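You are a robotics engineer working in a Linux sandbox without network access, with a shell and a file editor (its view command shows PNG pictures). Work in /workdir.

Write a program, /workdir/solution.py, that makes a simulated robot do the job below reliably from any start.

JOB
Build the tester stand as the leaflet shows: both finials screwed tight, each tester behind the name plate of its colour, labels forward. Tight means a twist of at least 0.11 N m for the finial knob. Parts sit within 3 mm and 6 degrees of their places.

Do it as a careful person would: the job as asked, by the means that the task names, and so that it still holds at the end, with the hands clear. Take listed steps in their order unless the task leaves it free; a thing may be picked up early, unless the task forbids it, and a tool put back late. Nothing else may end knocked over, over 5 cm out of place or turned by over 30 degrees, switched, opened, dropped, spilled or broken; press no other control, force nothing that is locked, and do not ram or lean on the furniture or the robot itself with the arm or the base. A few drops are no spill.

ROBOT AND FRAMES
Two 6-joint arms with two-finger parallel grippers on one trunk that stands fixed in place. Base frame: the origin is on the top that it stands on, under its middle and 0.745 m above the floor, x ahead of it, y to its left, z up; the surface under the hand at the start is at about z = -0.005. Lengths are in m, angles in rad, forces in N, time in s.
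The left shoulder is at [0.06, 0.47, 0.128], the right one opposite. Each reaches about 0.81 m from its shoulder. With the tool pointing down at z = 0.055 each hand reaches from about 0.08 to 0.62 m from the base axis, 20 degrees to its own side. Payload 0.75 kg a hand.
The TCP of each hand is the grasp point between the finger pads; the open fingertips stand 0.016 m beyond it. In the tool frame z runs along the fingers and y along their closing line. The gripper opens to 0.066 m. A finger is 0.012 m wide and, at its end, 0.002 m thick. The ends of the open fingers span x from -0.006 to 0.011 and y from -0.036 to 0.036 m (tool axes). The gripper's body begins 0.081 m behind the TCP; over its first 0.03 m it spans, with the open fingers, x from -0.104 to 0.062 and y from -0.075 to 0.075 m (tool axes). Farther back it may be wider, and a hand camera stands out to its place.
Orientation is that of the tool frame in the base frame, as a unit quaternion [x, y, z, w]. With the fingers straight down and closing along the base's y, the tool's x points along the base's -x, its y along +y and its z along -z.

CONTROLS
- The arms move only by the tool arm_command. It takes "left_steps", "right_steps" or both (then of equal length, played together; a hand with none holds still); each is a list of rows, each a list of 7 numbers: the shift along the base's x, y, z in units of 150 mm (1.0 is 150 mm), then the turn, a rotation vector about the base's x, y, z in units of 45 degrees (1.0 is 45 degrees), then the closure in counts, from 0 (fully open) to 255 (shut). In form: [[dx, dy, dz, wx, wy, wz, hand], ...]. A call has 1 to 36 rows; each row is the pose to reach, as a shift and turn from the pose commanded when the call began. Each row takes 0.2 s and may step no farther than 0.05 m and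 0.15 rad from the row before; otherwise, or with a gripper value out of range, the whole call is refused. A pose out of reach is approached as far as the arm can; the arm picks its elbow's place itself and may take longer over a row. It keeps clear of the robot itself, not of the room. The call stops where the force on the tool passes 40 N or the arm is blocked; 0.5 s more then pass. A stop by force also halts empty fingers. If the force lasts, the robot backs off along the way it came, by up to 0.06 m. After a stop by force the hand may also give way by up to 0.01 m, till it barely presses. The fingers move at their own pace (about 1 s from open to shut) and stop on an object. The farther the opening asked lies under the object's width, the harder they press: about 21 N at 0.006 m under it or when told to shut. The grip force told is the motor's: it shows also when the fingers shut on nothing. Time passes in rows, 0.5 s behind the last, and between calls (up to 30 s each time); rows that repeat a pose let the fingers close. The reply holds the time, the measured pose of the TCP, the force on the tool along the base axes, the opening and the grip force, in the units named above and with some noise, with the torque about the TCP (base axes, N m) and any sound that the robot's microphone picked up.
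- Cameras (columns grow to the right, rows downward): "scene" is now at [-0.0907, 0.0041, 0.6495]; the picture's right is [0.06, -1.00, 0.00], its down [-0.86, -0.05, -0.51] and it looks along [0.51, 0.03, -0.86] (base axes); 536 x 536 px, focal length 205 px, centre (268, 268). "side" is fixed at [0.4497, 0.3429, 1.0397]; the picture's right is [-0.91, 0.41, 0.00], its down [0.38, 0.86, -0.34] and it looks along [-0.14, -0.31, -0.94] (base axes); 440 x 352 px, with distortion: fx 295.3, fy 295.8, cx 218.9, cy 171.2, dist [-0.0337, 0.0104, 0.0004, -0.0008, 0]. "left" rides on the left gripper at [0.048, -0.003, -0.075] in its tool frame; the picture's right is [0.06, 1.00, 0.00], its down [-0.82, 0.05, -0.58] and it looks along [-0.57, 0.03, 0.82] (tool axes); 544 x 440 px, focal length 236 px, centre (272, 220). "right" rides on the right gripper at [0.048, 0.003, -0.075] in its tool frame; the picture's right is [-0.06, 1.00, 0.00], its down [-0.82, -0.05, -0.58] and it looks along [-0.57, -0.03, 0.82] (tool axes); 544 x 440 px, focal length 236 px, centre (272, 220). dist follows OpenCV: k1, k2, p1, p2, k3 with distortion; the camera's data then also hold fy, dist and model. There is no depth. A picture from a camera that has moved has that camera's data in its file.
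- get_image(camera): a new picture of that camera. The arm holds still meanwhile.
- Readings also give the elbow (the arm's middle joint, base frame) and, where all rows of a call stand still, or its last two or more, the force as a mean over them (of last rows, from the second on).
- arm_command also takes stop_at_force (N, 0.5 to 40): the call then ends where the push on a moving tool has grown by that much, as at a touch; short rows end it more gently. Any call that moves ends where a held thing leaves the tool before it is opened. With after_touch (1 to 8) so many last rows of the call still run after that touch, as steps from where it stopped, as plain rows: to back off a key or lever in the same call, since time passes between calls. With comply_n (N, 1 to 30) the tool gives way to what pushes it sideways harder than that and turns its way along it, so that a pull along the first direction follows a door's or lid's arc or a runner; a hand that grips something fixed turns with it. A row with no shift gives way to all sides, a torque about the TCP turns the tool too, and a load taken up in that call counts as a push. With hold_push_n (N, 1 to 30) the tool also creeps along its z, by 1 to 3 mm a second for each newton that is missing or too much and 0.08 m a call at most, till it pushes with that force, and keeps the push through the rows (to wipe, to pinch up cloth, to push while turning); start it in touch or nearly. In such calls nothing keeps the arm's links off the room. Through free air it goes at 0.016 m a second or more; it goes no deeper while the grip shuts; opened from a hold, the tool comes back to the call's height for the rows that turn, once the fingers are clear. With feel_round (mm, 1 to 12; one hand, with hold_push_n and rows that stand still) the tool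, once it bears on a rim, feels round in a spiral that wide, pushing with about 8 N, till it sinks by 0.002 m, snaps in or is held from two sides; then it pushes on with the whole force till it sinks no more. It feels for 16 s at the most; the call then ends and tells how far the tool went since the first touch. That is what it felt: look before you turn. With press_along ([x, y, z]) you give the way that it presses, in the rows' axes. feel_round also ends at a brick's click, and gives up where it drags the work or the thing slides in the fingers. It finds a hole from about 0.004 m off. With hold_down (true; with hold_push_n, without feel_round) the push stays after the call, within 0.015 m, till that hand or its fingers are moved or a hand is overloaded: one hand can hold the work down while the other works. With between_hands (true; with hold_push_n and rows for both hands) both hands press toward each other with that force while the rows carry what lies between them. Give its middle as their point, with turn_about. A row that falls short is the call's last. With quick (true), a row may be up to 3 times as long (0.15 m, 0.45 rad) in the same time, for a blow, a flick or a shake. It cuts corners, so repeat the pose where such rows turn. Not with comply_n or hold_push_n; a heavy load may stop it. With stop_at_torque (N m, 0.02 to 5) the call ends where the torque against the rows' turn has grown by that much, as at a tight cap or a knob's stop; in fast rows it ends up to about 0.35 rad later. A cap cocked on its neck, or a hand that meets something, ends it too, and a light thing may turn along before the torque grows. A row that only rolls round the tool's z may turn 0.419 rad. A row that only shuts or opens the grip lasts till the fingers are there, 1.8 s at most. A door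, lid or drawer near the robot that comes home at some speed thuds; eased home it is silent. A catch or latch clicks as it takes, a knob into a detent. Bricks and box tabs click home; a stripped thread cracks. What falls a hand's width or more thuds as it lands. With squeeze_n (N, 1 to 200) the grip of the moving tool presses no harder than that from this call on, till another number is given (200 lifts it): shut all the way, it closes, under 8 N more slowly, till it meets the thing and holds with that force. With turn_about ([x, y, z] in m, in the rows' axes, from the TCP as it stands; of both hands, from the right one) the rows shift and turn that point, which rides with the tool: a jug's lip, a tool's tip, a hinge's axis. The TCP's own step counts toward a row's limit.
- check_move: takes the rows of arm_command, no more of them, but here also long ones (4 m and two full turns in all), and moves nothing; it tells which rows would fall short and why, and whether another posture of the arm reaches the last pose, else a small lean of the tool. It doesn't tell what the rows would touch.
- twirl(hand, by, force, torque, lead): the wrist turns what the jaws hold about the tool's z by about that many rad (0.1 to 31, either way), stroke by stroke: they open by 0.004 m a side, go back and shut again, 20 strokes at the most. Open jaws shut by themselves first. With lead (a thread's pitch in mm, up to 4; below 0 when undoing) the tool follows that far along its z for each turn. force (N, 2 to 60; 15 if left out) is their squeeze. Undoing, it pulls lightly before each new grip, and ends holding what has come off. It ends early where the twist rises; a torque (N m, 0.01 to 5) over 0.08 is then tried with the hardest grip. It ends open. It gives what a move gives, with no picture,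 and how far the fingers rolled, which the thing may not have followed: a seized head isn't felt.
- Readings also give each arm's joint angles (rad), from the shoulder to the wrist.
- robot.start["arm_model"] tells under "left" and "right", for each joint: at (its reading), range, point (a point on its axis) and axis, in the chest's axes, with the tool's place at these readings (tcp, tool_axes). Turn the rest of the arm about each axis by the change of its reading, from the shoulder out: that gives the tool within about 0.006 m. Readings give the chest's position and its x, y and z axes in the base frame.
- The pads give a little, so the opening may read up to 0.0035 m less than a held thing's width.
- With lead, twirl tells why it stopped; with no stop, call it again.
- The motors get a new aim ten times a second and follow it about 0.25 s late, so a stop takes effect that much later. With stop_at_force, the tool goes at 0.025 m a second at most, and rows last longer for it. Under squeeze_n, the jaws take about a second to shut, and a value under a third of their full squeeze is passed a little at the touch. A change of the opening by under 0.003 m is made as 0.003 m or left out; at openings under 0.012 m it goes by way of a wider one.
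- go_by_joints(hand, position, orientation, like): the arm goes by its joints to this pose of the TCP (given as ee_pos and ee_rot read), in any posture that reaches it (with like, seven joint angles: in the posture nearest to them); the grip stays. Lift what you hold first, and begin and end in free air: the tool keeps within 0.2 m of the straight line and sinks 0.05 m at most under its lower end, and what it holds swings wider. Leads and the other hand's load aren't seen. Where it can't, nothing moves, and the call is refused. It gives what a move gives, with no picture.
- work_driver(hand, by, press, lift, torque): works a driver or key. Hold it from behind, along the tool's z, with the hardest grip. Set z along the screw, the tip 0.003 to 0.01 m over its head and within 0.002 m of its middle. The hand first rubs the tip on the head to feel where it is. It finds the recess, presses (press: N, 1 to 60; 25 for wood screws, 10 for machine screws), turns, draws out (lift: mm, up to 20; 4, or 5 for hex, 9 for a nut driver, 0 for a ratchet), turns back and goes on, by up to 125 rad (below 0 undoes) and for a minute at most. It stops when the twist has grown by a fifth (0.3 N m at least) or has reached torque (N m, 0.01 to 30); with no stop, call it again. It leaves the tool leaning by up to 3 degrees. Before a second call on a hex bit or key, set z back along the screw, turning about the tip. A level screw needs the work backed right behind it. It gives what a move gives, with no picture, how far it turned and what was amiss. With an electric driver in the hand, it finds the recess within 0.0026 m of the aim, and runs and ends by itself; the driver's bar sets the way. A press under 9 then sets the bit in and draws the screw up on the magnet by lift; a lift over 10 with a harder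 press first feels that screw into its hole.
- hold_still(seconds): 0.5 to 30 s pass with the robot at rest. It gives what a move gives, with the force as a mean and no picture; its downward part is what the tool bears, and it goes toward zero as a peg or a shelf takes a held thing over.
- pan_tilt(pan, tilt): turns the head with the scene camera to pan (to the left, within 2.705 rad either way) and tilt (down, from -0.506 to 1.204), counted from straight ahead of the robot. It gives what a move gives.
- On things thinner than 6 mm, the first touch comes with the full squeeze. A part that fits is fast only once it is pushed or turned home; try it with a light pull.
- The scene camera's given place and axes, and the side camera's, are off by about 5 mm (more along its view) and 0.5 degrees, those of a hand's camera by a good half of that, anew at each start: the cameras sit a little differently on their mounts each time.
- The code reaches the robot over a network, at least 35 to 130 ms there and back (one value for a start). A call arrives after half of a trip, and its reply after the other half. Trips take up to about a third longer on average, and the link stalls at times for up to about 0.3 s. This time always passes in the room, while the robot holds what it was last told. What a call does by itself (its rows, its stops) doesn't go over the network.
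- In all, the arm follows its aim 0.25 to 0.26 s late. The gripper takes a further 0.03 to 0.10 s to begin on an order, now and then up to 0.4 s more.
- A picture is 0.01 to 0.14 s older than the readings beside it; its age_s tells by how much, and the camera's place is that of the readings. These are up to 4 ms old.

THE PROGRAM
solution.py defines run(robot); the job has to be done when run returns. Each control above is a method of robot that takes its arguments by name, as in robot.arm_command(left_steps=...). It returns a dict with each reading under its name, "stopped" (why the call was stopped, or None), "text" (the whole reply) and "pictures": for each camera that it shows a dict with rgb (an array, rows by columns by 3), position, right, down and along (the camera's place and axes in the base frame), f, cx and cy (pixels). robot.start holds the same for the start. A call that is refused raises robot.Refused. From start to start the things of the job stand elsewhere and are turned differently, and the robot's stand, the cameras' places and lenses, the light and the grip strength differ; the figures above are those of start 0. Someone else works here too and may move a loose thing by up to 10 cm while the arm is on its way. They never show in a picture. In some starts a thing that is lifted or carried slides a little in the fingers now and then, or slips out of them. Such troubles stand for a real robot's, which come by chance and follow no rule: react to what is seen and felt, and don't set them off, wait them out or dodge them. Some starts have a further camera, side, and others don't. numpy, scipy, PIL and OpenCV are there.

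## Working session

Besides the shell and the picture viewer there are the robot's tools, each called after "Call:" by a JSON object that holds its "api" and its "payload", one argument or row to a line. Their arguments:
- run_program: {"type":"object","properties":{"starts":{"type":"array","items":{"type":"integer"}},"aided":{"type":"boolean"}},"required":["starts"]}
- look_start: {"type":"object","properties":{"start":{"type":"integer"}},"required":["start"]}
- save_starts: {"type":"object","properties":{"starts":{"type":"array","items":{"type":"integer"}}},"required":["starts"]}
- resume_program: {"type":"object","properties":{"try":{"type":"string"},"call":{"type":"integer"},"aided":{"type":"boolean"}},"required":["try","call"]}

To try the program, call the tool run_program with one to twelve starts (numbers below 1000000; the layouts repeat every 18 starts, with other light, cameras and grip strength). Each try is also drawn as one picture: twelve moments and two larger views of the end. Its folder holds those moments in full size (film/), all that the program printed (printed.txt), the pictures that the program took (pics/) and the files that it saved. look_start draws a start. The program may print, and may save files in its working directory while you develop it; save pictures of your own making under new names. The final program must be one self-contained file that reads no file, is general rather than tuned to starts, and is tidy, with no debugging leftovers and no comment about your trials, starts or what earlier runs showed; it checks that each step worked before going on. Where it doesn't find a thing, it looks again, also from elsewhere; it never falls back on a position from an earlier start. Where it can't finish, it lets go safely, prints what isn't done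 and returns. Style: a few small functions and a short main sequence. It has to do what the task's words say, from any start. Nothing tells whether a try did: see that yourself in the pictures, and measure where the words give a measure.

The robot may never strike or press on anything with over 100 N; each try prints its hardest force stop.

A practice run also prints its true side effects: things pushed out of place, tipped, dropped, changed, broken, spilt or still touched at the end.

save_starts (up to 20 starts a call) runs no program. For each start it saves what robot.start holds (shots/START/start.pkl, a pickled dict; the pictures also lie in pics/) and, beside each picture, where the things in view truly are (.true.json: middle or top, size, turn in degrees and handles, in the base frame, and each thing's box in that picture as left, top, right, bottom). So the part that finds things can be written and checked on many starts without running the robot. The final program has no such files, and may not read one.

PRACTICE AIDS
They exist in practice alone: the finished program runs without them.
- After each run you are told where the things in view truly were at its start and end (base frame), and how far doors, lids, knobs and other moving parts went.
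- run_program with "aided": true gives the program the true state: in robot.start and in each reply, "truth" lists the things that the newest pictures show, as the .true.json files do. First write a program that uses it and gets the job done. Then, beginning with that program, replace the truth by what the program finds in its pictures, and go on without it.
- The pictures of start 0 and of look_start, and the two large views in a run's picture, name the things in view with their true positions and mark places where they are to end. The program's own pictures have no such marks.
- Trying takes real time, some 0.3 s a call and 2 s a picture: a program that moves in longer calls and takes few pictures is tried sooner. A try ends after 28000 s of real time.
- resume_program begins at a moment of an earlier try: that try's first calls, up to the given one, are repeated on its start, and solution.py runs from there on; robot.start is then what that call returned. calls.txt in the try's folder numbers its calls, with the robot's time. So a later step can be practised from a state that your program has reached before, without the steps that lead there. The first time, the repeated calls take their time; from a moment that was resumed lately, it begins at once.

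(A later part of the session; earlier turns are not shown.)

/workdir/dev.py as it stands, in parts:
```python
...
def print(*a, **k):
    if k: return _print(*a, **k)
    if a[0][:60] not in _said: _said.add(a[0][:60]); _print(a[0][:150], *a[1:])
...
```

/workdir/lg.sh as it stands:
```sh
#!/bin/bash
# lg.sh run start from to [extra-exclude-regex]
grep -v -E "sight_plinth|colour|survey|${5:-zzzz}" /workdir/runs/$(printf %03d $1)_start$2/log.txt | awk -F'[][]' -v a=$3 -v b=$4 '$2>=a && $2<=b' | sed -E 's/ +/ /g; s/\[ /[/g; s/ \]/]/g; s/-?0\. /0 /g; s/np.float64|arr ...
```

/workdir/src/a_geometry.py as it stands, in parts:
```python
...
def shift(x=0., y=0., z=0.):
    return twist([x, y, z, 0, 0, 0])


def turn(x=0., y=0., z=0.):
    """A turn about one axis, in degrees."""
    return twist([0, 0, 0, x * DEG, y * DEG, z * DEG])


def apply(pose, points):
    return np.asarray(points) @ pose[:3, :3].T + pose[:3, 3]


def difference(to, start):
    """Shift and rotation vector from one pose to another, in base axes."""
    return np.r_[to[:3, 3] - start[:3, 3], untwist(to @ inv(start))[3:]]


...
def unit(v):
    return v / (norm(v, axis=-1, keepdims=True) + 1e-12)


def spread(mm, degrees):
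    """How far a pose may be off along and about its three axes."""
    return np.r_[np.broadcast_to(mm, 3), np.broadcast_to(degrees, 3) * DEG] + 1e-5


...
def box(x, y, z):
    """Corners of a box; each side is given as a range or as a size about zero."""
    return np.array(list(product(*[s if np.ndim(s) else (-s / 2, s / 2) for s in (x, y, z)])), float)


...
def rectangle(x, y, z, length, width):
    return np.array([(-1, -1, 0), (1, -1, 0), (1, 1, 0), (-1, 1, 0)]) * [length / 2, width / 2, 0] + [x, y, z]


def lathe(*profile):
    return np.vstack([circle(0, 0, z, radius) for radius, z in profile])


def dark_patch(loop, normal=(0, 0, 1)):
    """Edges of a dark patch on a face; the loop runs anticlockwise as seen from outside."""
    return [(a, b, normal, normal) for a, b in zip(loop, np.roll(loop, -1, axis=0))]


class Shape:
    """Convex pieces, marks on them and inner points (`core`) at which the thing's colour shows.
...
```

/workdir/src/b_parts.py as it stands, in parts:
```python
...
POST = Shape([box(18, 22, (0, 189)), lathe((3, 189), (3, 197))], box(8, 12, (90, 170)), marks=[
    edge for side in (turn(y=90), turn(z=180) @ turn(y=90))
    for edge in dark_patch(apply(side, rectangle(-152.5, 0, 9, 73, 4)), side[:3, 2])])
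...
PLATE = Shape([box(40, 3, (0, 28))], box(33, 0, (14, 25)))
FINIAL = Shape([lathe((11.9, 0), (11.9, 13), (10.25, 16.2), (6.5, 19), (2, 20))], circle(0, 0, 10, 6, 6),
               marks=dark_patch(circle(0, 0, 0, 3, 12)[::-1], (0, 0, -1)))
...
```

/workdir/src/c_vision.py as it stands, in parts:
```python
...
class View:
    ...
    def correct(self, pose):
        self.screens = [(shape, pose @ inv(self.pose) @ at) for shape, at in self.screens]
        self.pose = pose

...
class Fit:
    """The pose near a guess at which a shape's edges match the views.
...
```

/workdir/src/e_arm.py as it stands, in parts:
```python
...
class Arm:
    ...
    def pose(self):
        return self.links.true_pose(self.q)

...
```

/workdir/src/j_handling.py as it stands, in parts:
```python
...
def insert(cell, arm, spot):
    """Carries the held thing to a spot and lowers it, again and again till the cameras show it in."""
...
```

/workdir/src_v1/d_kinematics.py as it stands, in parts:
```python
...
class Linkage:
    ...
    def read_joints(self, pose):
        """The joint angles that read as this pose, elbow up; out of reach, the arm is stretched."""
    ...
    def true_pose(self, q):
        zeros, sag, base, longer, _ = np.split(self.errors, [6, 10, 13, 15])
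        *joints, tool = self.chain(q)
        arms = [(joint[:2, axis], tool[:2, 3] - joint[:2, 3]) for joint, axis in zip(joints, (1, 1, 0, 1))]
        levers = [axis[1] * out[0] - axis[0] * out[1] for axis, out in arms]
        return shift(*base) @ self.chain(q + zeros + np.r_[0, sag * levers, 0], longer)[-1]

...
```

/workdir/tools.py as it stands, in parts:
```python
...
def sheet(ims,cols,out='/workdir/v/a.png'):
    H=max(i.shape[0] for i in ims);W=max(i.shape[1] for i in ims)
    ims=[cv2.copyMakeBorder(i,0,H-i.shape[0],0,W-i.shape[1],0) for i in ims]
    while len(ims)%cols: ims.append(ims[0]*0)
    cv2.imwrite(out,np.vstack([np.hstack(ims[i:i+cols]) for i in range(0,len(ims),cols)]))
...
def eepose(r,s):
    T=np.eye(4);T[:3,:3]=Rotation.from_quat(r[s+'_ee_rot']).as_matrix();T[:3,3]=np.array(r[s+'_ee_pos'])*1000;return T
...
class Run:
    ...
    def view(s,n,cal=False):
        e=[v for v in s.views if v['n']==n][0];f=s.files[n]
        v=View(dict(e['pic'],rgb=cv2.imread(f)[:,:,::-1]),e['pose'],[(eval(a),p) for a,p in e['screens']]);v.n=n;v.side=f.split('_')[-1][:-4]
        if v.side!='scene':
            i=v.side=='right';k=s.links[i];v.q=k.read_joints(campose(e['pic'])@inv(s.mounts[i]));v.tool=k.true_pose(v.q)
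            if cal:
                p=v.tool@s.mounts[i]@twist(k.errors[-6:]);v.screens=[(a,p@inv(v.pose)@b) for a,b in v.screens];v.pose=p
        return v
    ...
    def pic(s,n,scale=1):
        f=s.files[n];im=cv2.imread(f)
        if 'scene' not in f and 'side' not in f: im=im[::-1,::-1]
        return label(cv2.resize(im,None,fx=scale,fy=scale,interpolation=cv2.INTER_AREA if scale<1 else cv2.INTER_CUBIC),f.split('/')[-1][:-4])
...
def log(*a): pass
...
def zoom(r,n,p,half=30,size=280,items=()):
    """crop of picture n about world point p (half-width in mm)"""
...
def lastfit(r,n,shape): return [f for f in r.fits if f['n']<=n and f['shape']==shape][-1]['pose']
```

View /workdir/v/a.png

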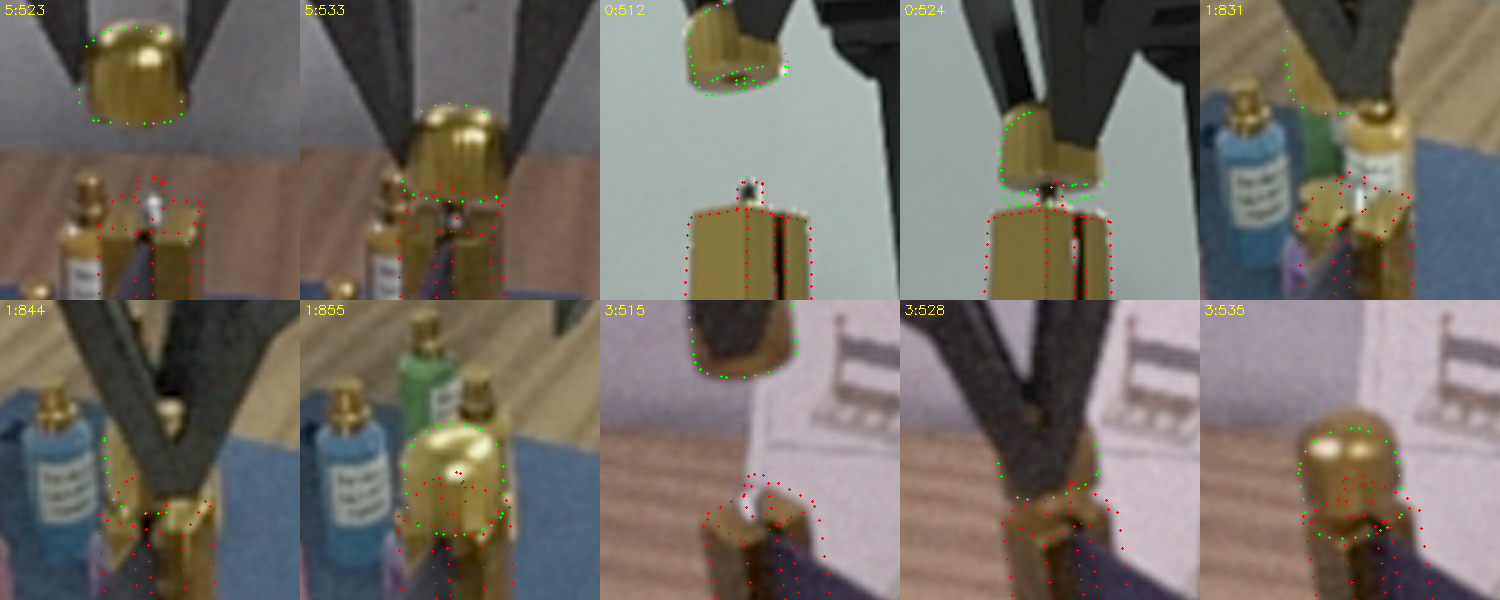

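```bash
cd /workdir && python3 - <<'E'
from tools import *
for run,k in((18,1),(18,3),(18,0),(13,4)):
    r=Run(run,k)
    for i,c in enumerate(r.calls):
        if c['name']=='twirl':
            s=c['args']['hand'];L=r.links[s=='right']
            if r.calls[i-1]['name']!='twirl':
                j=max(j for j in range(i) if r.calls[j]['name']=='arm_command');js=[j,i];P0=L.true_pose(L.read_joints(eepose(r.calls[j]['r'],s)));print(k)
            else: js=[i]
            for j in js:
                x=r.calls[j]['r'];P=L.true_pose(L.read_joints(eepose(x,s)))
                print(' ',j+1,x['time'],difference(P,P0)/spread(1,1),x[s+'_contact_force'],x[s+'_ft_torque'],x[s+'_gripper_width'],x[s+'_joint angles'][-1],[l for l in x['text'].split('\n') if l.startswith(('fingers','strokes','heard'))])
r=Run(18,1);print(r.calls[846]['r']['text'])
E
```

```text
1
  842 1650.0 [ 0.  0.  0. -0.  0. -0.] [-0.9, -3.5, 4.1] [-0.07, -0.06, 0.06] 0.0236 0.62 []
  845 1733.6 [   0.67    2.11   -1.57    6.41    5.76 -134.58] [1.7, 1.5, 0.4] [-0.01, 0.02, 0.06] 0.066 2.967 ['fingers rolled: 4.887', 'strokes: 6']
  846 1806.4 [   0.12    4.71   -1.92    4.35    5.   -113.11] [0.8, 2.5, 1.2] [-0.05, -0.02, 0.05] 0.0576 2.592 ['fingers rolled: 3.875', 'strokes: 6']
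  847 1868.8 [  -2.03    1.84   -7.54    5.51    5.76 -139.98] [-0.6, 1.6, 0.7] [-0.12, 0.04, -0.04] 0.066 3.061 ['fingers rolled: 3.159', 'strokes: 3']
  848 1980.0 [  -4.39    0.58   -5.75    5.49    6.37 -139.73] [0.2, 0.6, 2.6] [-0.09, -0.02, 0.04] 0.066 3.056 ['fingers rolled: 7.435', 'strokes: 5']
  849 2042.2 [  -2.19   -2.46   -8.22    3.46    4.81 -117.58] [-2.4, -3.6, -3.1] [0.15, 0.01, 0.06] 0.0381 2.662 ['fingers rolled: 5.114', 'strokes: 6']
  850 2115.1 [  -1.93   -0.95   -8.74    4.05    5.09 -129.5 ] [0.5, 1.5, 1.5] [-0.13, -0.02, -0.07] 0.0581 2.869 ['fingers rolled: 11.694', 'strokes: 6']
3
  526 1149.3 [ 0.  0.  0. -0. -0.  0.] [2.5, -3.8, 9.8] [0.11, 0.09, -0.01] 0.0243 -0.04 []
  529 1221.4 [  -3.16   -2.54    4.42    5.51   -8.97 -173.21] [0.5, -0.2, 2.2] [0.05, 0.09, 0.04] 0.0655 -3.054 ['fingers rolled: 2.635', 'strokes: 4']
  530 1289.2 [  -2.18   -3.62   -5.8     5.44   -6.86 -160.05] [5.9, -6.7, 3.8] [0.06, 0.03, 0.02] 0.066 -2.817 ['fingers rolled: 0.297', 'strokes: 3']
3
  576 1368.3 [ 0.  0.  0.  0. -0.  0.] [0.7, -2.0, 3.3] [0.14, 0.08, 0.05] 0.0238 -0.929 []
  579 1437.8 [  5.27  -5.79  -0.41  -0.87  -2.44 130.52] [1.0, 3.9, 1.4] [-0.08, 0.01, 0.07] 0.066 3.06 ['fingers rolled: 4.817', 'strokes: 6']
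  580 1499.0 [  8.52  -3.74  -2.69  -0.15  -2.33 149.64] [3.0, 8.9, 3.4] [-0.06, 0.04, 0.05] 0.066 2.716 ['fingers rolled: 1.082', 'strokes: 2']
  581 1608.6 [  8.7   -1.49 -34.4    0.03  -1.98 129.86] [1.2, 0.6, 1.8] [-0.06, 0.06, 0.04] 0.066 3.06 ['fingers rolled: 4.852', 'strokes: 6']
  582 1671.7 [ 11.21  -1.71 -42.96   1.02  -0.26 129.22] [-1.0, -0.6, 1.2] [-0.08, 0.06, 0.03] 0.066 3.056 ['fingers rolled: 0.017', 'strokes: 2']
  583 1727.6 [  5.66  -2.4  -42.49   2.33   0.14 149.71] [-0.4, 2.5, 0.2] [0.12, -0.08, -0.09] 0.0272 2.707 ['fingers rolled: 0.262', 'strokes: 3']
3
  641 1874.3 [ 0.  0.  0.  0. -0.  0.] [0.4, 1.0, 1.4] [0.1, 0.02, 0.04] 0.0238 -0.414 []
  642 1946.1 [  -0.52   -0.88   -8.05   -1.11   -5.38 -170.75] [0.6, 4.3, -0.3] [0.11, -0.02, 0.1] 0.0655 2.567 ['fingers rolled: 5.096', 'strokes: 6']
  643 1983.3 [ -3.86  14.83  -9.86   0.6    3.23 178.42] [1.6, 4.6, 1.7] [-0.03, -0.06, -0.01] 0.0 2.766 ['fingers rolled: 1.309', 'strokes: 2']
3
  695 2121.0 [ 0.  0.  0.  0. -0. -0.] [-2.3, -7.2, 0.3] [0.11, 0.03, 0.08] 0.0243 -0.944 []
  696 2182.6 [  2.22   1.02   2.04   0.1    0.49 155.71] [0.5, -1.2, 0.4] [-0.06, 0.01, 0.0] 0.066 2.615 ['fingers rolled: 9.948', 'strokes: 6']
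  697 2257.2 [  5.5    3.63 -10.33   0.74   1.79 129.54] [-0.4, 0.5, -0.6] [0.06, -0.15, -0.06] 0.0238 3.061 ['fingers rolled: 0.681', 'strokes: 2']
3
  755 2371.4 [ 0.  0.  0.  0. -0. -0.] [1.6, 4.2, -0.9] [0.06, -0.05, -0.09] 0.0243 1.131 []
  756 2416.4 [   1.24   -3.36   -3.81   -2.31    2.18 -110.87] [-1.0, -3.0, -0.2] [0.12, -0.12, 0.1] 0.024 3.056 ['fingers rolled: 2.862', 'strokes: 6']
0
  522 1068.2 [ 0.  0.  0. -0.  0.  0.] [-1.9, -5.7, 6.1] [0.06, -0.01, -0.04] 0.0238 1.019 []
  525 1104.2 [  -1.39    0.95   19.82   11.74    1.21 -116.03] [-1.6, -5.8, -4.2] [0.06, 0.02, 0.04] 0.0657 3.053 ['fingers rolled: 1.571', 'strokes: 2']
4
  262 613.9 [ 0.  0.  0.  0.  0. -0.] [1.1, -3.0, 14.4] [0.08, 0.02, 0.07] 0.0236 -0.072 []
  263 676.1 [   3.68    3.25  -10.72    2.22   -0.79 -157.01] [-1.6, 1.6, -0.6] [-0.14, -0.01, -0.01] 0.0572 -2.82 ['fingers rolled: 12.043', 'strokes: 6']
  264 772.0 [   0.42    2.43  -29.04    1.96    0.82 -171.35] [0.5, -1.1, -1.1] [-0.05, -0.05, 0.05] 0.0659 -3.06 ['fingers rolled: 3.019', 'strokes: 5']
  265 833.8 [ -2.74   1.7  -44.21   4.28   0.9  -90.26] [0.4, 0.9, 0.3] [-0.03, -0.09, -0.05] 0.0659 -1.63 ['fingers rolled: 0.349', 'strokes: 2']
4
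  315 915.0 [ 0.  0.  0.  0. -0. -0.] [2.1, -2.2, 7.5] [0.16, -0.16, -0.04] 0.0234 -0.084 []
  316 963.4 [  0.1   -0.06  -2.13   2.59  -0.42 -69.94] [1.0, -1.5, 0.3] [0.01, -0.03, -0.01] 0.0 -1.306 ['fingers rolled: 0.14', 'strokes: 1']
time: 1868.8
left_ee_pos: [0.1412, -0.0409, 0.3356]
left_ee_rot: [0.573, 0.759, -0.142, 0.276]
left_contact_force: [0.7, -8.5, 4.6]
left_mean force: [1.2, -8.94, 4.62]
left_ft_torque: [0.14, 0.03, -0.06]
left_gripper_width: 0.066
left_grasp_force: 0.0
left_joint angles: [1.497, 0.202, 0.0, 1.075, -0.229, 1.274, 0.204]
left_elbow: [0.069, 0.3521, 0.41]
right_ee_pos: [0.2076, -0.1964, 0.2057]
right_ee_rot: [0.846, 0.532, -0.006, -0.022]
right_contact_force: [-0.6, 1.6, 0.7]
right_mean force: [0.16, 1.33, 1.08]
right_ft_torque: [-0.12, 0.04, -0.04]
right_gripper_width: 0.066
right_grasp_force: 0.1
right_joint angles: [1.047, -0.162, 0.0, 1.829, 0.045, 1.466, 3.061]
right_elbow: [0.0651, -0.461, 0.434]
chest position: [-0.0001, -0.0, 0.1279]
chest axes: [[1.0, 0.0, 0.0], [0.0, 1.0, 0.0], [0.0, 0.0, 1.0]]
head pan, tilt: [0.0, 1.0]
fingers rolled: 3.159
strokes: 3
```

```bash
cd /workdir
python3 - <<'E'
from tools import *
ims=[]
for k,ns in((5,(523,522)),(0,(512,511)),(3,(535,534)),(1,(855,854))):
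    r=Run(18,k)
    for n in ns:
        F=lastfit(r,n+1,'FINIAL');ims.append(zoom(r,n,apply(F,(0,0,10)),20,360,[(FINIAL,F)]))
        if k in(1,3): print(k,apply(inv(lastfit(r,n+1,'POST')),F[:3,3]))
sheet(ims,4)
E
```

```text
3 [ -0.14  -1.28 189.07]
3 [ -0.14  -1.28 189.07]
1 [  0.08  -0.69 189.58]
1 [  0.08  -0.69 189.58]
```

View /workdir/v/a.png

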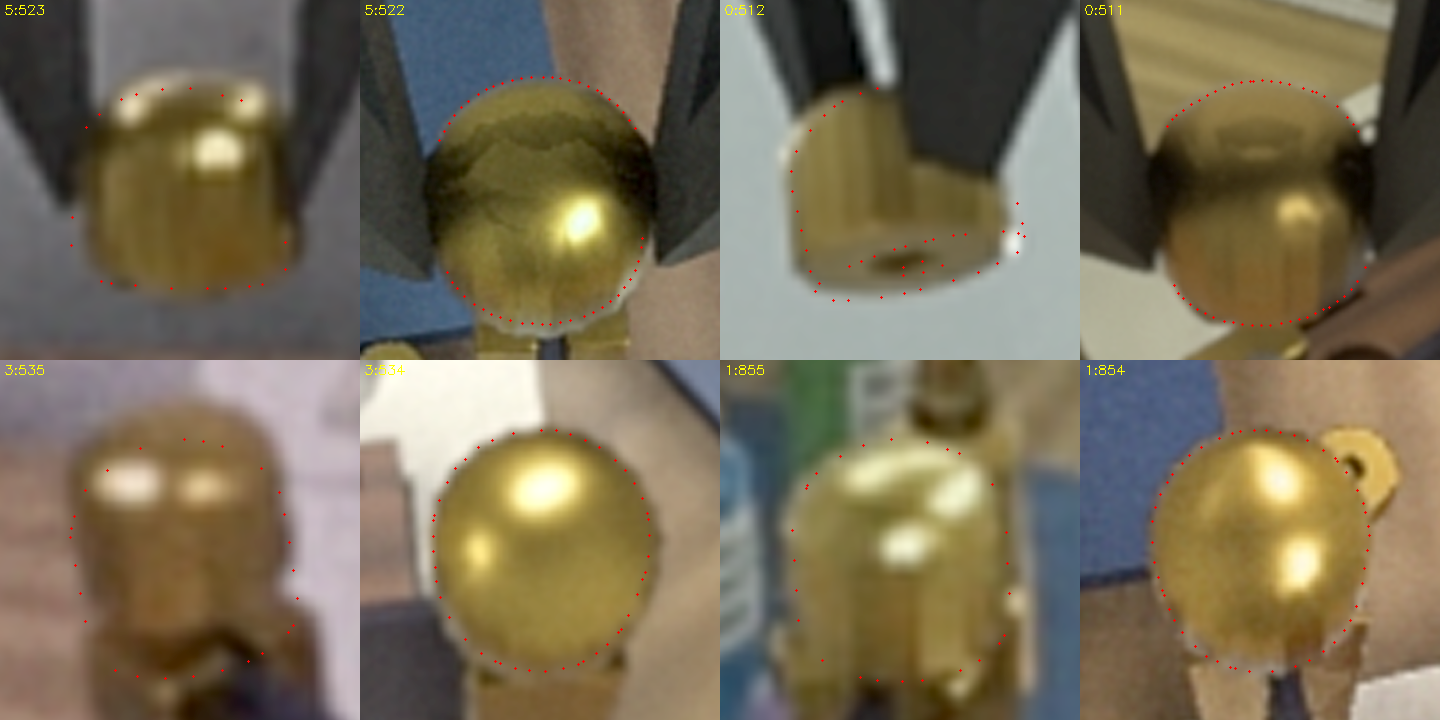

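```bash
cd /workdir && cat >> tools.py <<'E'
def fitviews(r,f):
    out=[]
    for n,p in f['views']:
        v=r.view(n);v.correct(p);out.append(v)
    return out,[(eval(a),b) for a,b in f['screens']]
E
cat > /tmp/d.py <<'E'
import sys;sys.path.insert(0,'/workdir')
from tools import *
S=[]
for k,ns in((5,(509,523)),(0,(509,512,524)),(1,(828,831,855)),(3,(502,515))):
    r=Run(18,k)
    for n in ns:
        f=[f for f in r.fits if f['n']==n and f['shape']=='FINIAL'][0];V,sc=fitviews(r,f)
        for v in V: S.append((f['guess'],[v],[x for x in sc if x[0] is not POST]))
def mk(r,c,h,p=2.):
    a=np.radians([0,25,50,78]);return Shape([lathe((r,0),*zip(r*np.cos(a)**(2/p),c+(h-c)*np.sin(a)**(2/p)))])
def sc(sh):
    out=[]
    for g,V,s in S:
        fr=V[0].pose.copy();z=unit(g[:3,3]-fr[:3,3]);x=unit(np.cross(fr[:3,1],z));fr[:3,:3]=np.c_[x,np.cross(z,x),z]
        out.append(Fit(sh,g,V,spread([2,2,.5],0),s,fr).quality)
    return np.mean(out)
print(sc(FINIAL))
for r_ in(11.8,12.1,12.4):
  for c in(12,13,14):
    print(r_,c,[round(float(sc(mk(r_,c,h))),3) for h in(19,20,21,22)])
E
python3 /tmp/d.py
```

```text
0.45892227
11.8 12 [0.445, 0.454, 0.443, 0.439]
11.8 13 [0.444, 0.456, 0.446, 0.44]
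11.8 14 [0.46, 0.448, 0.445, 0.431]
12.1 12 [0.456, 0.441, 0.45, 0.434]
12.1 13 [0.44, 0.453, 0.441, 0.429]
12.1 14 [0.443, 0.438, 0.437, 0.427]
12.4 12 [0.451, 0.445, 0.44, 0.422]
12.4 13 [0.444, 0.438, 0.422, 0.407]
12.4 14 [0.422, 0.428, 0.409, 0.394]
```

```bash
cd /workdir && for k in 0 1 3; do echo == $k; grep "plan \|move \|gripped\|REPLY arm\|STOCK lost \['\|STOCK missing \['\|SURVEY" runs/018_start$k/log.txt | awk -F'[][]' '$2<800' | grep -v "plan " | sed -E 's/; the commanded pose is now the measured one//; s/arm_command stopped in//; s/ +/ /g; s/np.float64|array//g' | sed -E 's/(gripped .* [0-9.]+) \[.*/\1/' | cut -c1-150 | grep -B2 -A1 "REPLY\|SURVEY" | grep -v "^--"; done
```

```text
== 0
[53] SURVEY missing [] finials [(([ 378., -286., 10.]), (1.0)), (([ 172., -268., 10.]), (1.0))]
[53] move left ((0, 0, 37), 0, 56, 0) 0.04 0.07 [208.05 6.11 20.46] 1.0
[220] move right ((0, 0, 13), 0, 24, 0) 0.05 0.11 [149.06 -97.3 190.43] 1.0
[230] gripped finial of the left post 24.2
[266] REPLY row 14 (right hand): the held thing left the tool []
[309] STOCK lost ['left post', 'finial of the left post', 'purple plate', 'green plate', 'blue tester', 'pink tester']
== 1
[51] SURVEY missing [] finials [(([ 174., -265., 9.]), (-1.0)), (([ 200., -451., 5.]), (1.0))]
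[51] move right ((0, -12.5, 28), -10, 18, 180) 0.03 0.05 [154.89 -80.32 -11.21] 1.0
[59] gripped plinth 19.0
[64] REPLY row 20 (right hand): the held thing left the tool []
[102] move right ((0, -12.5, 28), -10, 18, 180) 0.03 0.05 [149.28 -80.38 -10.5 ] 1.0
[110] gripped plinth 20.4
[115] REPLY row 4 (right hand): the held thing left the tool []
[151] move right ((0, -12.5, 28), -10, 18, 180) 0.03 0.05 [147.3 -76.99 -10.25] 1.0
[160] gripped plinth 20.4
[165] REPLY row 3 (right hand): the held thing left the tool []
[201] move right ((0, -12.5, 28), -10, 18, 180) 0.03 0.05 [148.77 -76.26 -10.31] 1.0
== 3
[52] SURVEY missing ['green plate'] finials [(([ 244., -121., 5.]), (1.0)), (([ 258., -333., 3.]), (1.0))]
[88] STOCK lost ['green plate']
[88] move left ((0, -12.5, 28), -10, 18, 0) 0.03 0.05 [199.78 64.57 -10.53] 1.0
[97] gripped plinth 19.0
[102] REPLY row 9 (left hand): the held thing left the tool []
[143] STOCK lost ['green plate']
[143] move left ((0, -12.5, 28), -10, 18, 0) 0.03 0.05 [203.27 64.25 -10.33] 1.0
[152] gripped plinth 19.8
[157] REPLY row 2 (left hand): the held thing left the tool []
[197] STOCK lost ['blue plate', 'green plate']
[197] move left ((0, -12.5, 28), -10, 18, 0) 0.03 0.05 [199.95 63.95 -10.3 ] 1.0
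[206] gripped plinth 20.3
[211] REPLY row 7 (left hand): the held thing left the tool []
[254] STOCK lost ['blue plate', 'green plate']
[254] move left ((0, -12.5, 28), -10, 18, 0) 0.03 0.05 [184.84 53.57 -10.16] 1.0
[262] gripped plinth 20.0
[265] REPLY row 6 (left hand): the held thing left the tool []
[300] STOCK lost ['blue plate', 'green plate']
[745] move right ((0, 0, 10), 0, 24, 0) 0.06 0.13 [221.02 -59.97 186.49] 1.0
[755] gripped finial of the right post 24.3
[758] REPLY arm_command None ['right hand out of reach, approached as far as the arm can: row 4 (row 4: joint 6 at its end (1 is at the shoulder); sho
[761] move left ((0, 0, 22), -15, 40, 270) 0.07 0.19 [183.05 8.99 41.49] 1.0
```

```bash
cd /workdir && for k in 1 3; do echo == $k; grep "slid\|gripped plinth" runs/018_start$k/log.txt | sed -E 's/ +/ /g' | cut -c1-150; done; ./lg.sh 18 0 220 275 "PLINTH|sink"; grep "green plate" runs/018_start3/log.txt | head -3; python3 - <<'E'
from tools import *
r=Run(18,1);ims=[r.pic(v['n'],.8) for v in r.views if 59<v['n']<66 or 110<v['n']<116][:3]
r=Run(18,3);ims+=[r.pic(v['n'],.8) for v in r.views if 97<v['n']<103]
r=Run(18,0);ims+=[r.pic(v['n'],.8) for v in r.views if 255<v['n']<266][-1:]
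sheet(ims,3)
E
```

```text
== 1
[51] plinth slide [-192. 24. 0. 0. 0. 0.] 165 1043
[59] gripped plinth 19.0 [-0.35 2.01 0.06 0.23 0. 0.04]
[61] slid [-1.96 -2.06 0. 0. -0. 0.51] [-0. -0. 0.21 -0.75 0.56 -0. ] 18.7 [-0.2, 1.0, -12.4]
[63] slid [ 5.51 -7.15 0. 0. -0. -1.02] [-0. 0. 1.95 -1.47 -0.04 -0. ] 18.7 [7.2, 7.4, -10.1]
[64] TROUBLE the right arm did not get there (stopped in row 20 (right hand): the held thing left the tool; the commanded pose is now the measured one
[102] plinth slide [-16. 8. 0. 0. 0. 0.] 169 203
[110] gripped plinth 20.4 [-1.1 -0.11 0.87 0.38 -0.39 -0.18]
[112] slid [-1.34 -4.68 -0.71 0. -0. 0.42] [-0. 0. 3.77 -1.09 0.41 -0. ] 18.5 [0.2, 1.2, -12.7]
[114] slid [ 0.35 -2.26 -0.71 0. -0. -0.03] [ 0. -0. 9.68 -0.62 -0.05 0. ] 18.5 [-0.6, -5.5, -10.7]
[115] TROUBLE the right arm did not get there (stopped in row 4 (right hand): the held thing left the tool; the commanded pose is now the measured one
[151] plinth slide [-8. 8. 0. 0. 0. 0.] 162 187
[160] gripped plinth 20.4 [-1.18 -0.3 0.29 -0.1 0.2 -0.63]
[162] slid [-1.75 -4.06 -0.96 0. -0. -0. ] [ 0. 0. 3.75 -0.82 0.32 -0. ] 18.5 [1.3, 3.5, -13.5]
[164] slid [-2.74 -0.77 -0.96 0. -0. -0.34] [ 0. 0. 11.18 -0.15 0.12 -0. ] 18.5 [0.6, -7.6, -8.5]
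[165] TROUBLE the right arm did not get there (stopped in row 3 (right hand): the held thing left the tool; the commanded pose is now the measured one
[201] plinth slide [0. 4. 0. 0. 0. 0.] 167 168
[210] gripped plinth 20.4 [-1.06 -0.42 0.4 0.43 0.17 -0.01]
[212] slid [-1.39 -4.28 -0.9 0. -0. 0.6 ] [ 0. 0. 2.54 -0.9 0.26 -0. ] 18.7 [-0.1, 3.8, -12.0]
[214] slid [-1.95 -4.16 -0.9 0. -0. -0.78] [ 0. 0. 5.01 -0.64 0.24 -0. ] 18.5 [-1.2, -2.4, -11.7]
[216] slid [-2.33 -3.5 -0.9 0. -0. -0.41] [ 0. 0. 8.82 -0.49 0.25 -0. ] 18.5 [-2.0, -5.2, -10.5]
[221] plinth slide [0. 4. 0. 0. 0. 0.] 168 169
[229] gripped plinth 19.9 [-0.87 0.72 0.49 0.38 -0.27 -0.28]
[231] slid [-0.84 -3.58 -0.09 0. 0. 0.29] [-0. 0. 3.23 -0.92 0.42 -0. ] 18.7 [-1.0, 2.3, -10.8]
[233] slid [-1.44 -2.84 -0.09 0. 0. 0.03] [ 0. 0. 6.26 -0.66 0.3 -0. ] 18.7 [0.3, -2.4, -9.6]
[235] slid [-1.35 -1.78 -0.09 0. 0. -0.07] [ 0. 0. 8.41 -0.02 0.12 -0. ] 18.7 [-0.8, -6.5, -10.3]
[240] plinth slide [0. 4. 0. 0. 0. 0.] 162 163
[249] gripped plinth 19.7 [-0.85 0.79 0.29 0.38 -0.28 -0.2 ]
[251] slid [-0.24 -3.09 -0. 0. 0. 0.3 ] [ 0. 0. 1.66 -0.49 0.02 -0. ] 18.7 [0.1, 4.1, -11.8]
[253] slid [-1.72 -2.54 -0. 0. 0. 0.24] [ 0. 0. 5.4 -0.33 0.16 -0. ] 18.7 [-1.6, -5.6, -11.5]
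[255] slid [-1.03 -3.67 -0. 0. 0. 0.15] [-0. -0. 2.96 -0.57 0.25 -0. ] 18.7 [-2.1, -9.4, -6.5]
[260] plinth slide [0. 4. 0. 0. 0. 0.] 159 159
[269] gripped plinth 19.7 [-0.89 1.37 0.93 0.23 -0.43 -0.15]
[271] slid [-1.1 -4.19 -0.11 0. 0. 0.4 ] [-0. 0. 1.44 -0.92 0.28 -0. ] 18.7 [0.1, 3.0, -13.4]
[273] slid [-1.87 -3.29 -0.11 0. 0. 0. ] [ 0. 0. 5.25 -0.74 0.23 -0. ] 18.7 [0.8, 1.0, -11.3]
[275] slid [-1.86 -2.41 -0.11 0. 0. -0.22] [ 0. 0. 8.54 -0.42 0.19 -0. ] 18.7 [-1.4, -5.9, -9.6]
== 3
[88] plinth slide [-120. -4. 0. 0. 0. 29.98] 59 859
[97] gripped plinth 19.0 [-1.65 -1.1 0.87 -0.34 0.37 -0.04]
[99] slid [-2.22 1.18 0.03 0. -0. -0.53] [-0. 0. 0.09 0.68 0.52 -0. ] 18.7 [1.2, -0.4, -10.8]
[101] slid [ 5.9 4.39 0.03 0. -0. -1.45] [ 0. 0. 2.09 0.91 -0.17 0. ] 19.0 [8.5, -8.0, -7.1]
[102] TROUBLE the left arm did not get there (stopped in row 9 (left hand): the held thing left the tool; the commanded pose is now the measured one) 
[143] plinth slide [-72. -8. 0. 0. 0. 17.99] 54 365
[152] gripped plinth 19.8 [-0.81 -0.32 0.8 -0.26 0.22 0.74]
[154] slid [-1.29 2.67 -0.17 0. -0. -0.54] [-0. 0. 1.76 0.48 0.53 -0. ] 18.7 [0.8, -2.3, -10.6]
[156] slid [ 4.75 2.58 -0.17 0. -0. 0.29] [-0. -0. 4.16 0.51 -0.49 -0. ] 18.7 [5.4, -8.2, -9.4]
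[157] TROUBLE the left arm did not get there (stopped in row 2 (left hand): the held thing left the tool; the commanded pose is now the measured one) 
[197] plinth slide [-56. -8. 0. 0. 0. 11.99] 52 204
[206] gripped plinth 20.3 [-0.86 -0.21 0.93 -0.03 -0.19 -0.04]
[208] slid [-0.42 3.42 -0.2 0. -0. -0.92] [-0. 0. 3. 0.67 0.79 -0. ] 18.7 [-2.0, 2.6, -10.8]
[210] slid [ 5.99 4. -0.2 0. -0. -0.53] [ 0. 0. 5.72 1.01 -0.36 0. ] 17.5 [2.4, 3.4, -7.3]
[211] TROUBLE the left arm did not get there (stopped in row 7 (left hand): the held thing left the tool; the commanded pose is now the measured one) 
[254] plinth slide [-56. -20. 0. 0. 0. 11.99] 50 112
[262] gripped plinth 20.0 [-0.56 0.43 0.76 -0.53 0.7 0.32]
[264] slid [-1.27 3.75 -0.34 0. -0. -0.66] [-0. -0. 3. 0.73 0.46 0. ] 18.7 [-1.4, 0.0, -10.7]
[265] TROUBLE the left arm did not get there (stopped in row 6 (left hand): the held thing left the tool; the commanded pose is now the measured one) 
[300] plinth slide [-32. -12. 0. 0. 0. 6.] 49 52
[309] gripped plinth 19.8 [-1.03 -1.05 0.93 -0.29 -0.71 -0.01]
[311] slid [-0.67 3.24 -0.15 0. -0. -0.89] [-0. 0. 2.05 0.75 0.44 0. ] 18.7 [-1.5, -1.9, -11.8]
[313] slid [ 0.96 6.5 -0.15 0. -0. 0.28] [-0. -0. 5.74 0.86 0.13 0. ] 18.7 [-0.4, 5.7, -10.8]
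[315] slid [10.55 8.8 -0.15 0. -0. -0.09] [ 0. 0. 5.05 1.48 -0.46 0. ] 18.0 [2.4, 9.6, -3.2]
[758] TROUBLE the right arm did not get there (out of reach) ['persist', 'clear_hands', 'let_go', 'slide', 'follow']
[220] fit 241 track POST q 0.60 n 119 [0.12 -0.1 0 -0.07 -0.01 0.]
[220] fit 242 track POST q 0.53 n 217 [-0.27 -0.24 0.01 1.2 -0.26 0.]
[220] fit 243 confirm HEADER q 0.81 n 310 [-0.13 0.02 -0.01 -0.23 0.32 0.03]
[220] SEEN header card | header card [-0.7 69.6 141.] tilt 0 err [3.4 -0.2 1.] yaw err -0.1
[220] plan finial of the left post 9 2 0.11
[220] move right ((0, 0, 13), 0, 24, 0) 0.05 0.11 [149.06 -97.3 190.43] 1.0
[223] fit 244 confirm FINIAL q 0.67 n 33 [0.14 0.63 -0.55 -0.02 -0.09 -0.]
[229] at grip [0.7 -0.06 0.52 -0.05 0.1 0.15]
[230] gripped finial of the left post 24.2 [1.17 -0.6 0.47 0.16 0.02 -0.22]
[236] fit 247 track POST q 0.55 n 214 [0.4 0.41 0 0.11 -0.3 0.]
[241] hover [0.13 0.36 11.41 0.13 0.22 0.24]
[246] fit 252 track POST q 0.67 n 213 [-0.25 0.34 0 -0.72 -0.07 0.]
[246] down finial of the left post aside 1.7 above 8.0 [0.7 -1.5 7.78 -0.09 -0.81 0.19]
[249] fit 257 track POST q 0.55 n 222 [0.05 0.08 0 1.77 -0.06 0.]
[257] hover [-0.62 0.52 8.55 -0.58 0.28 -0.16]
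[261] fit 262 track POST q 0.69 n 224 [-0.14 0.23 0 -0.48 -0.34 -0.01]
[261] down finial of the left post aside 1.8 above 8.0 [0.59 -1.66 7.9 -0.71 0.12 -0.15]
[264] fit 267 track POST q 0.44 n 213 [0.37 -0.25 0 0.32 0.42 0.01]
[264] TROUBLE the left post is not where it was ['transfer', 'insert', 'sighted_goal', 'check_held', 'look']
[266] REPLY arm_command stopped in row 14 (right hand): the held thing left the tool; the commanded pose is now the measured one []
[266] TROUBLE the right arm did not get there (stopped in row 14 (right hand): the held thing left the tool; the commanded pose is now the measured one) ['bring', 'transfer', 'insert', 'trav
[52]     green plate colour 0.27 q 0.23 6 [282.21 432.92  -6.47] 1.0
[52]     green plate colour 0.00 q 0.69 6 [297.36 289.56  -6.2 ] 1.0
[52]     green plate colour 0.00 q 0.64 6 [229.56 314.68  -6.43] 1.0
```

View /workdir/v/a.png

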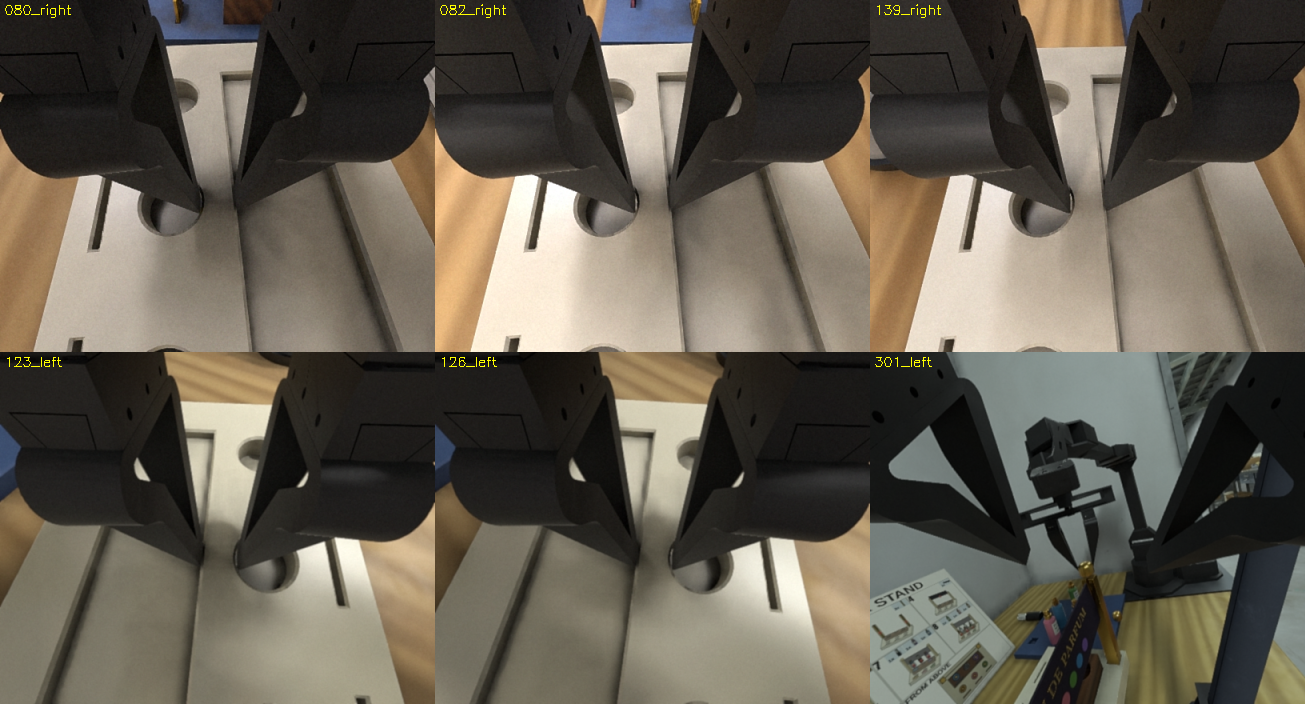

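```bash
cd /workdir && python3 - <<'E'
from tools import *
r=Run(18,0);P=lastfit(r,246,'POST');ims=[zoom(r,n,apply(P,(0,0,210)),45,230) for n in(236,245,246,249,261,264)]
r=Run(18,3);f=[f for f in r.fits if f['shape']=='PLATE' and abs(f['guess'][1,3]-433)<6][0]
ims+=[zoom(r,n,apply(f['guess'],(0,0,18)),45,230,[(PLATE,f['guess'])]) for n,_ in f['views']]
sheet(ims,6)
r=Run(18,1);print([r.calls[n-1]['r']['right_gripper_width'] for n in(64,115,165)])
r=Run(18,3);print([r.calls[n-1]['r']['left_gripper_width'] for n in(102,157,211,265)])
E
grep calibration runs/018_start*/log.txt; grep "survey\|find_plinth" runs/018_start3/log.txt | cut -c1-150
```

```text
runs/018_start0/log.txt:[53] calibration [0.6 0.5 0.2 0.3 0.2 0.3 0.2 0.1 0.3 0.4 0.3 0.1 0.3 0.4 0.3 0.3 0.4 0.3]
runs/018_start1/log.txt:[51] calibration [0.3 0.3 0.4 0.3 0.3 0.3 0.3 0.3 0.3 0.4 0.2 0.4 0.1 0.2 0.3 0.2 0.2 0.3 0.2 0.3]
runs/018_start3/log.txt:[52] calibration [0.1 0.2 0.4 0.4 0.3 0.3 0.3 0.3 0.4 0.3 0.3 0.2 0.2 0.3 0.3 0.1 0.1 0.1]
runs/018_start5/log.txt:[52] calibration [0.4 0.5 0.2 0.5 0.3 0.5 0.3 0.2 0.5 0.3 0.2 0.2 0.2 0.2 0.2 0.1 0.2 0.2]
[52] fit 39 survey LEAFLET q 0.73 n 2080 moved [-0.63  1.14  0.   -0.   -0.   -1.05]
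[52] fit 46 survey MATS['left'] q 0.72 n 2327 moved [ 1.04  6.19 -0.    0.   -0.    0.26]
[52] fit 53 survey MATS['right'] q 0.66 n 2755 moved [-0.91 -2.03  0.   -0.    0.    0.16]Traceback (most recent call last):
  File "<stdin>", line 5, in <module>
  File "/workdir/tools.py", line 14, in sheet
    H=max(i.shape[0] for i in ims);W=max(i.shape[1] for i in ims)
  File "/workdir/tools.py", line 14, in <genexpr>
    H=max(i.shape[0] for i in ims);W=max(i.shape[1] for i in ims)
          ^^^^^^^
AttributeError: 'NoneType' object has no attribute 'shape'
```

View /workdir/v/a.png

```text
The path /workdir/v/a.png does not exist. Please provide a valid path.
```

```bash
cd /workdir && sed -i 's/^    H=max(i.shape\[0\] for i in ims)/    ims=[i for i in ims if i is not None];H=max(i.shape[0] for i in ims)/' tools.py && python3 - <<'E'
from tools import *
r=Run(18,0);P=lastfit(r,246,'POST');ims=[zoom(r,n,apply(P,(0,0,210)),45,230) for n in(236,245,246,249,261,264)]
r=Run(18,3);f=[f for f in r.fits if f['shape']=='PLATE' and abs(f['guess'][1,3]-433)<6][0]
ims+=[zoom(r,n,apply(f['guess'],(0,0,18)),45,230,[(PLATE,f['guess'])]) for n,_ in f['views']]
sheet(ims,6);print([n for n,_ in f['views']])
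r=Run(18,1);print([r.calls[n-1]['r']['right_gripper_width'] for n in(64,115,165)])
r=Run(18,3);print([r.calls[n-1]['r']['left_gripper_width'] for n in(102,157,211,265)])
E
```

```text
[23, 21, 28, 30, 39, 47]
[0.0, 0.0, 0.0]
[0.0, 0.0, 0.0, 0.0]
```

View /workdir/v/a.png

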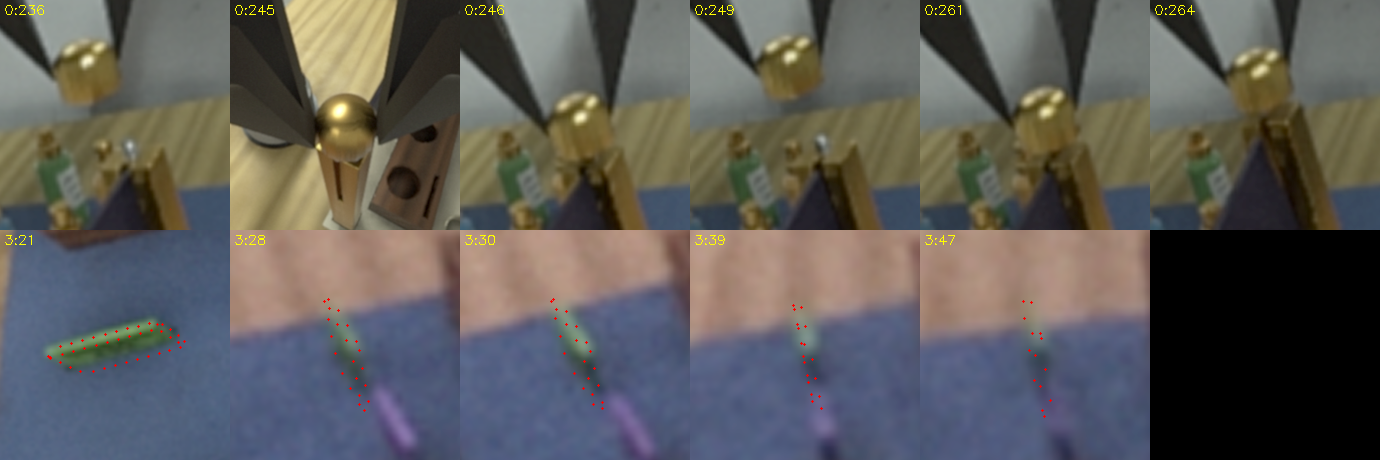

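```bash
cd /workdir
cat > /tmp/d.py <<'E'
import sys;sys.path.insert(0,'/workdir')
from tools import *
HEAD=Shape([box(18,22,(169,189)),lathe((2,189),(2,197))],marks=[e for side in (turn(y=90), turn(z=180) @ turn(y=90)) for e in dark_patch(apply(side, rectangle(-179, 0, 9, 20, 4)), side[:3, 2])])
for k in(0,1,3,5):
    r=Run(18,k)
    for i,f in enumerate(r.fits):
        if f['shape']=='POST' and f['who']=='track' and r.fits[i+1]['shape']=='FINIAL':
            h=apply(inv(f['pose']),r.fits[i+1]['pose'][:3,3])[2]-189
            if h<20: continue
            V,sc=fitviews(r,f);out=[]
            for vs in [V]+[[v] for v in V]:
                out.append(np.array([Fit(HEAD,f['pose']@shift(z=dz),vs,spread([1,1,1.5],0),sc).quality for dz in(-12,0,12,24)]))
            print(k,f['n'],round(h),*out)
E
python3 /tmp/d.py
```

```text
0 236 34 [0.3  0.37 0.21 0.14] [0.36 0.42 0.28 0.18] [0.17 0.25 0.09 0.06]
0 249 33 [0.29 0.34 0.2  0.2 ] [0.34 0.38 0.28 0.26] [0.13 0.24 0.06 0.11]
0 442 31 [0.29 0.38 0.12 0.17] [0.37 0.41 0.35 0.24] [0.25 0.34 0.03 0.08]
0 456 36 [0.31 0.35 0.13 0.19] [0.42 0.48 0.37 0.35] [0.21 0.31 0.   0.1 ]
0 469 29 [0.36 0.37 0.15 0.22] [0.44 0.51 0.38 0.36] [0.18 0.34 0.01 0.12]
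0 481 34 [0.29 0.37 0.13 0.2 ] [0.42 0.48 0.32 0.35] [0.22 0.31 0.03 0.07]
0 496 35 [0.31 0.35 0.22 0.16] [0.37 0.47 0.41 0.27] [0.23 0.29 0.01 0.09]
0 512 34 [0.33 0.34 0.13 0.17] [0.38 0.46 0.22 0.24] [0.23 0.35 0.04 0.08]
1 816 37 [0.28 0.35 0.26 0.22] [0.33 0.36 0.3  0.34] [0.22 0.27 0.2  0.07]
1 831 35 [0.29 0.35 0.23 0.18] [0.38 0.38 0.29 0.26] [0.16 0.24 0.15 0.12]
3 515 41 [0.3  0.35 0.21 0.13] [0.36 0.41 0.27 0.22] [ 0.21  0.28  0.06 -0.  ]
3 553 31 [0.37 0.4  0.28 0.28] [0.45 0.51 0.39 0.46] [0.19 0.24 0.14 0.05]
3 564 35 [0.37 0.45 0.3  0.1 ] [0.43 0.5  0.39 0.22] [0.17 0.29 0.15 0.06]
5 523 30 [0.23 0.27 0.1  0.02] [0.15 0.11 0.22 0.  ] [0.24 0.35 0.08 0.07]
```

```bash
cd /workdir && ./lg.sh 18 0 436 524 "fit" | cut -c1-110; ./lg.sh 18 0 241 261 "fit" | cut -c1-110;python3 - <<'E'
from tools import *
r=Run(18,0);ns=[int(l.split(']')[0][1:]) for l in open(r.dir+'/log.txt') if 'down finial of the right' in l][-6:]
ims=[zoom(r,n-d,apply(lastfit(r,n,'POST'),(0,0,195)),24,250) for d in(0,1) for n in ns]
sheet(ims,6)
E
```

```text
[449] hover [-0.79 -0.76 10.26 -0.42 -0.16 -0.05]
[450] sink 5 [-0.3 0.8 -2.2] [2.4, 6.9, 9.4]
[453] down finial of the right post aside 2.3 above 8.0 [-2.33 -0.17 7.64 -1.4 1.04 -0.16]
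[461] hover [-0.55 -0.11 12.69 0.05 0.14 0.04]
[462] sink 5 [-1.1 0.1 -4.9] [1.8, 7.7, 3.0]
[463] sink 10 [-0.6 0.5 -5.1] [-0.3, 5.5, 13.5]
[466] down finial of the right post aside 2.3 above 8.0 [-2.3 -0.06 7.59 -0.62 1.71 -0.22]
[472] hover [0.31 0.03 12.58 0.79 -0.07 0.04]
[473] sink 5 [-0.6 0.3 -4.7] [1.3, 9.9, 2.2]
[474] sink 10 [-0.8 0 -4.9] [0.5, 8.1, 7.7]
[475] sink 15 [-0.4 1.1 -5.3] [0.8, 4.6, 16.1]
[478] down finial of the right post aside 2.0 above 7.9 [-2.05 0.13 7.57 0.2 1.73 -0.43]
[488] hover [-0.21 0.21 10.65 -0.25 0.28 0.25]
[489] sink 5 [0.1 2.1 -2.] [1.0, 3.4, 8.6]
[490] sink 10 [0.9 2.5 -2.5] [1.4, 5.2, 11.8]
[493] down finial of the right post aside 2.0 above 9.1 [-0.04 1.98 8.87 0.65 0.84 -0.05]
[504] hover [0.8 -0.13 10.82 0.41 0.01 0.02]
[505] sink 5 [0.2 0 -2.1] [1.1, 7.1, 5.1]
[506] sink 10 [1.9 1. -4.1] [1.7, 4.7, 11.4]
[509] down finial of the right post aside 2.8 above 7.2 [2.74 0.43 6.94 0.48 -1.2 -0.14]
[518] hover [0.02 0.09 11.27 0.79 -0.06 0.03]
[519] sink 5 [-0.7 0.1 -3.6] [1.4, 7.6, 3.9]
[520] sink 10 [-0.5 0.2 -3.7] [-0.1, 6.1, 7.0]
[521] sink 15 [0 1.5 -4.3] [0.0, 2.7, 16.3]
[524] down finial of the right post aside 1.8 above 7.7 [-1.78 0.33 7.42 0.91 0.67 0.4]
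[241] hover [0.13 0.36 11.41 0.13 0.22 0.24]
[242] sink 5 [-0.2 0.7 -3.8] [1.0, 3.2, 7.5]
[243] sink 10 [-0.3 1.3 -3.9] [0.4, 4.2, 12.8]
[246] down finial of the left post aside 1.7 above 8.0 [0.7 -1.5 7.78 -0.09 -0.81 0.19]
[257] hover [-0.62 0.52 8.55 -0.58 0.28 -0.16]
[258] sink 5 [-0.3 0.6 -0.5] [1.6, 2.9, 10.7]
[261] down finial of the left post aside 1.8 above 8.0 [0.59 -1.66 7.9 -0.71 0.12 -0.15]
```

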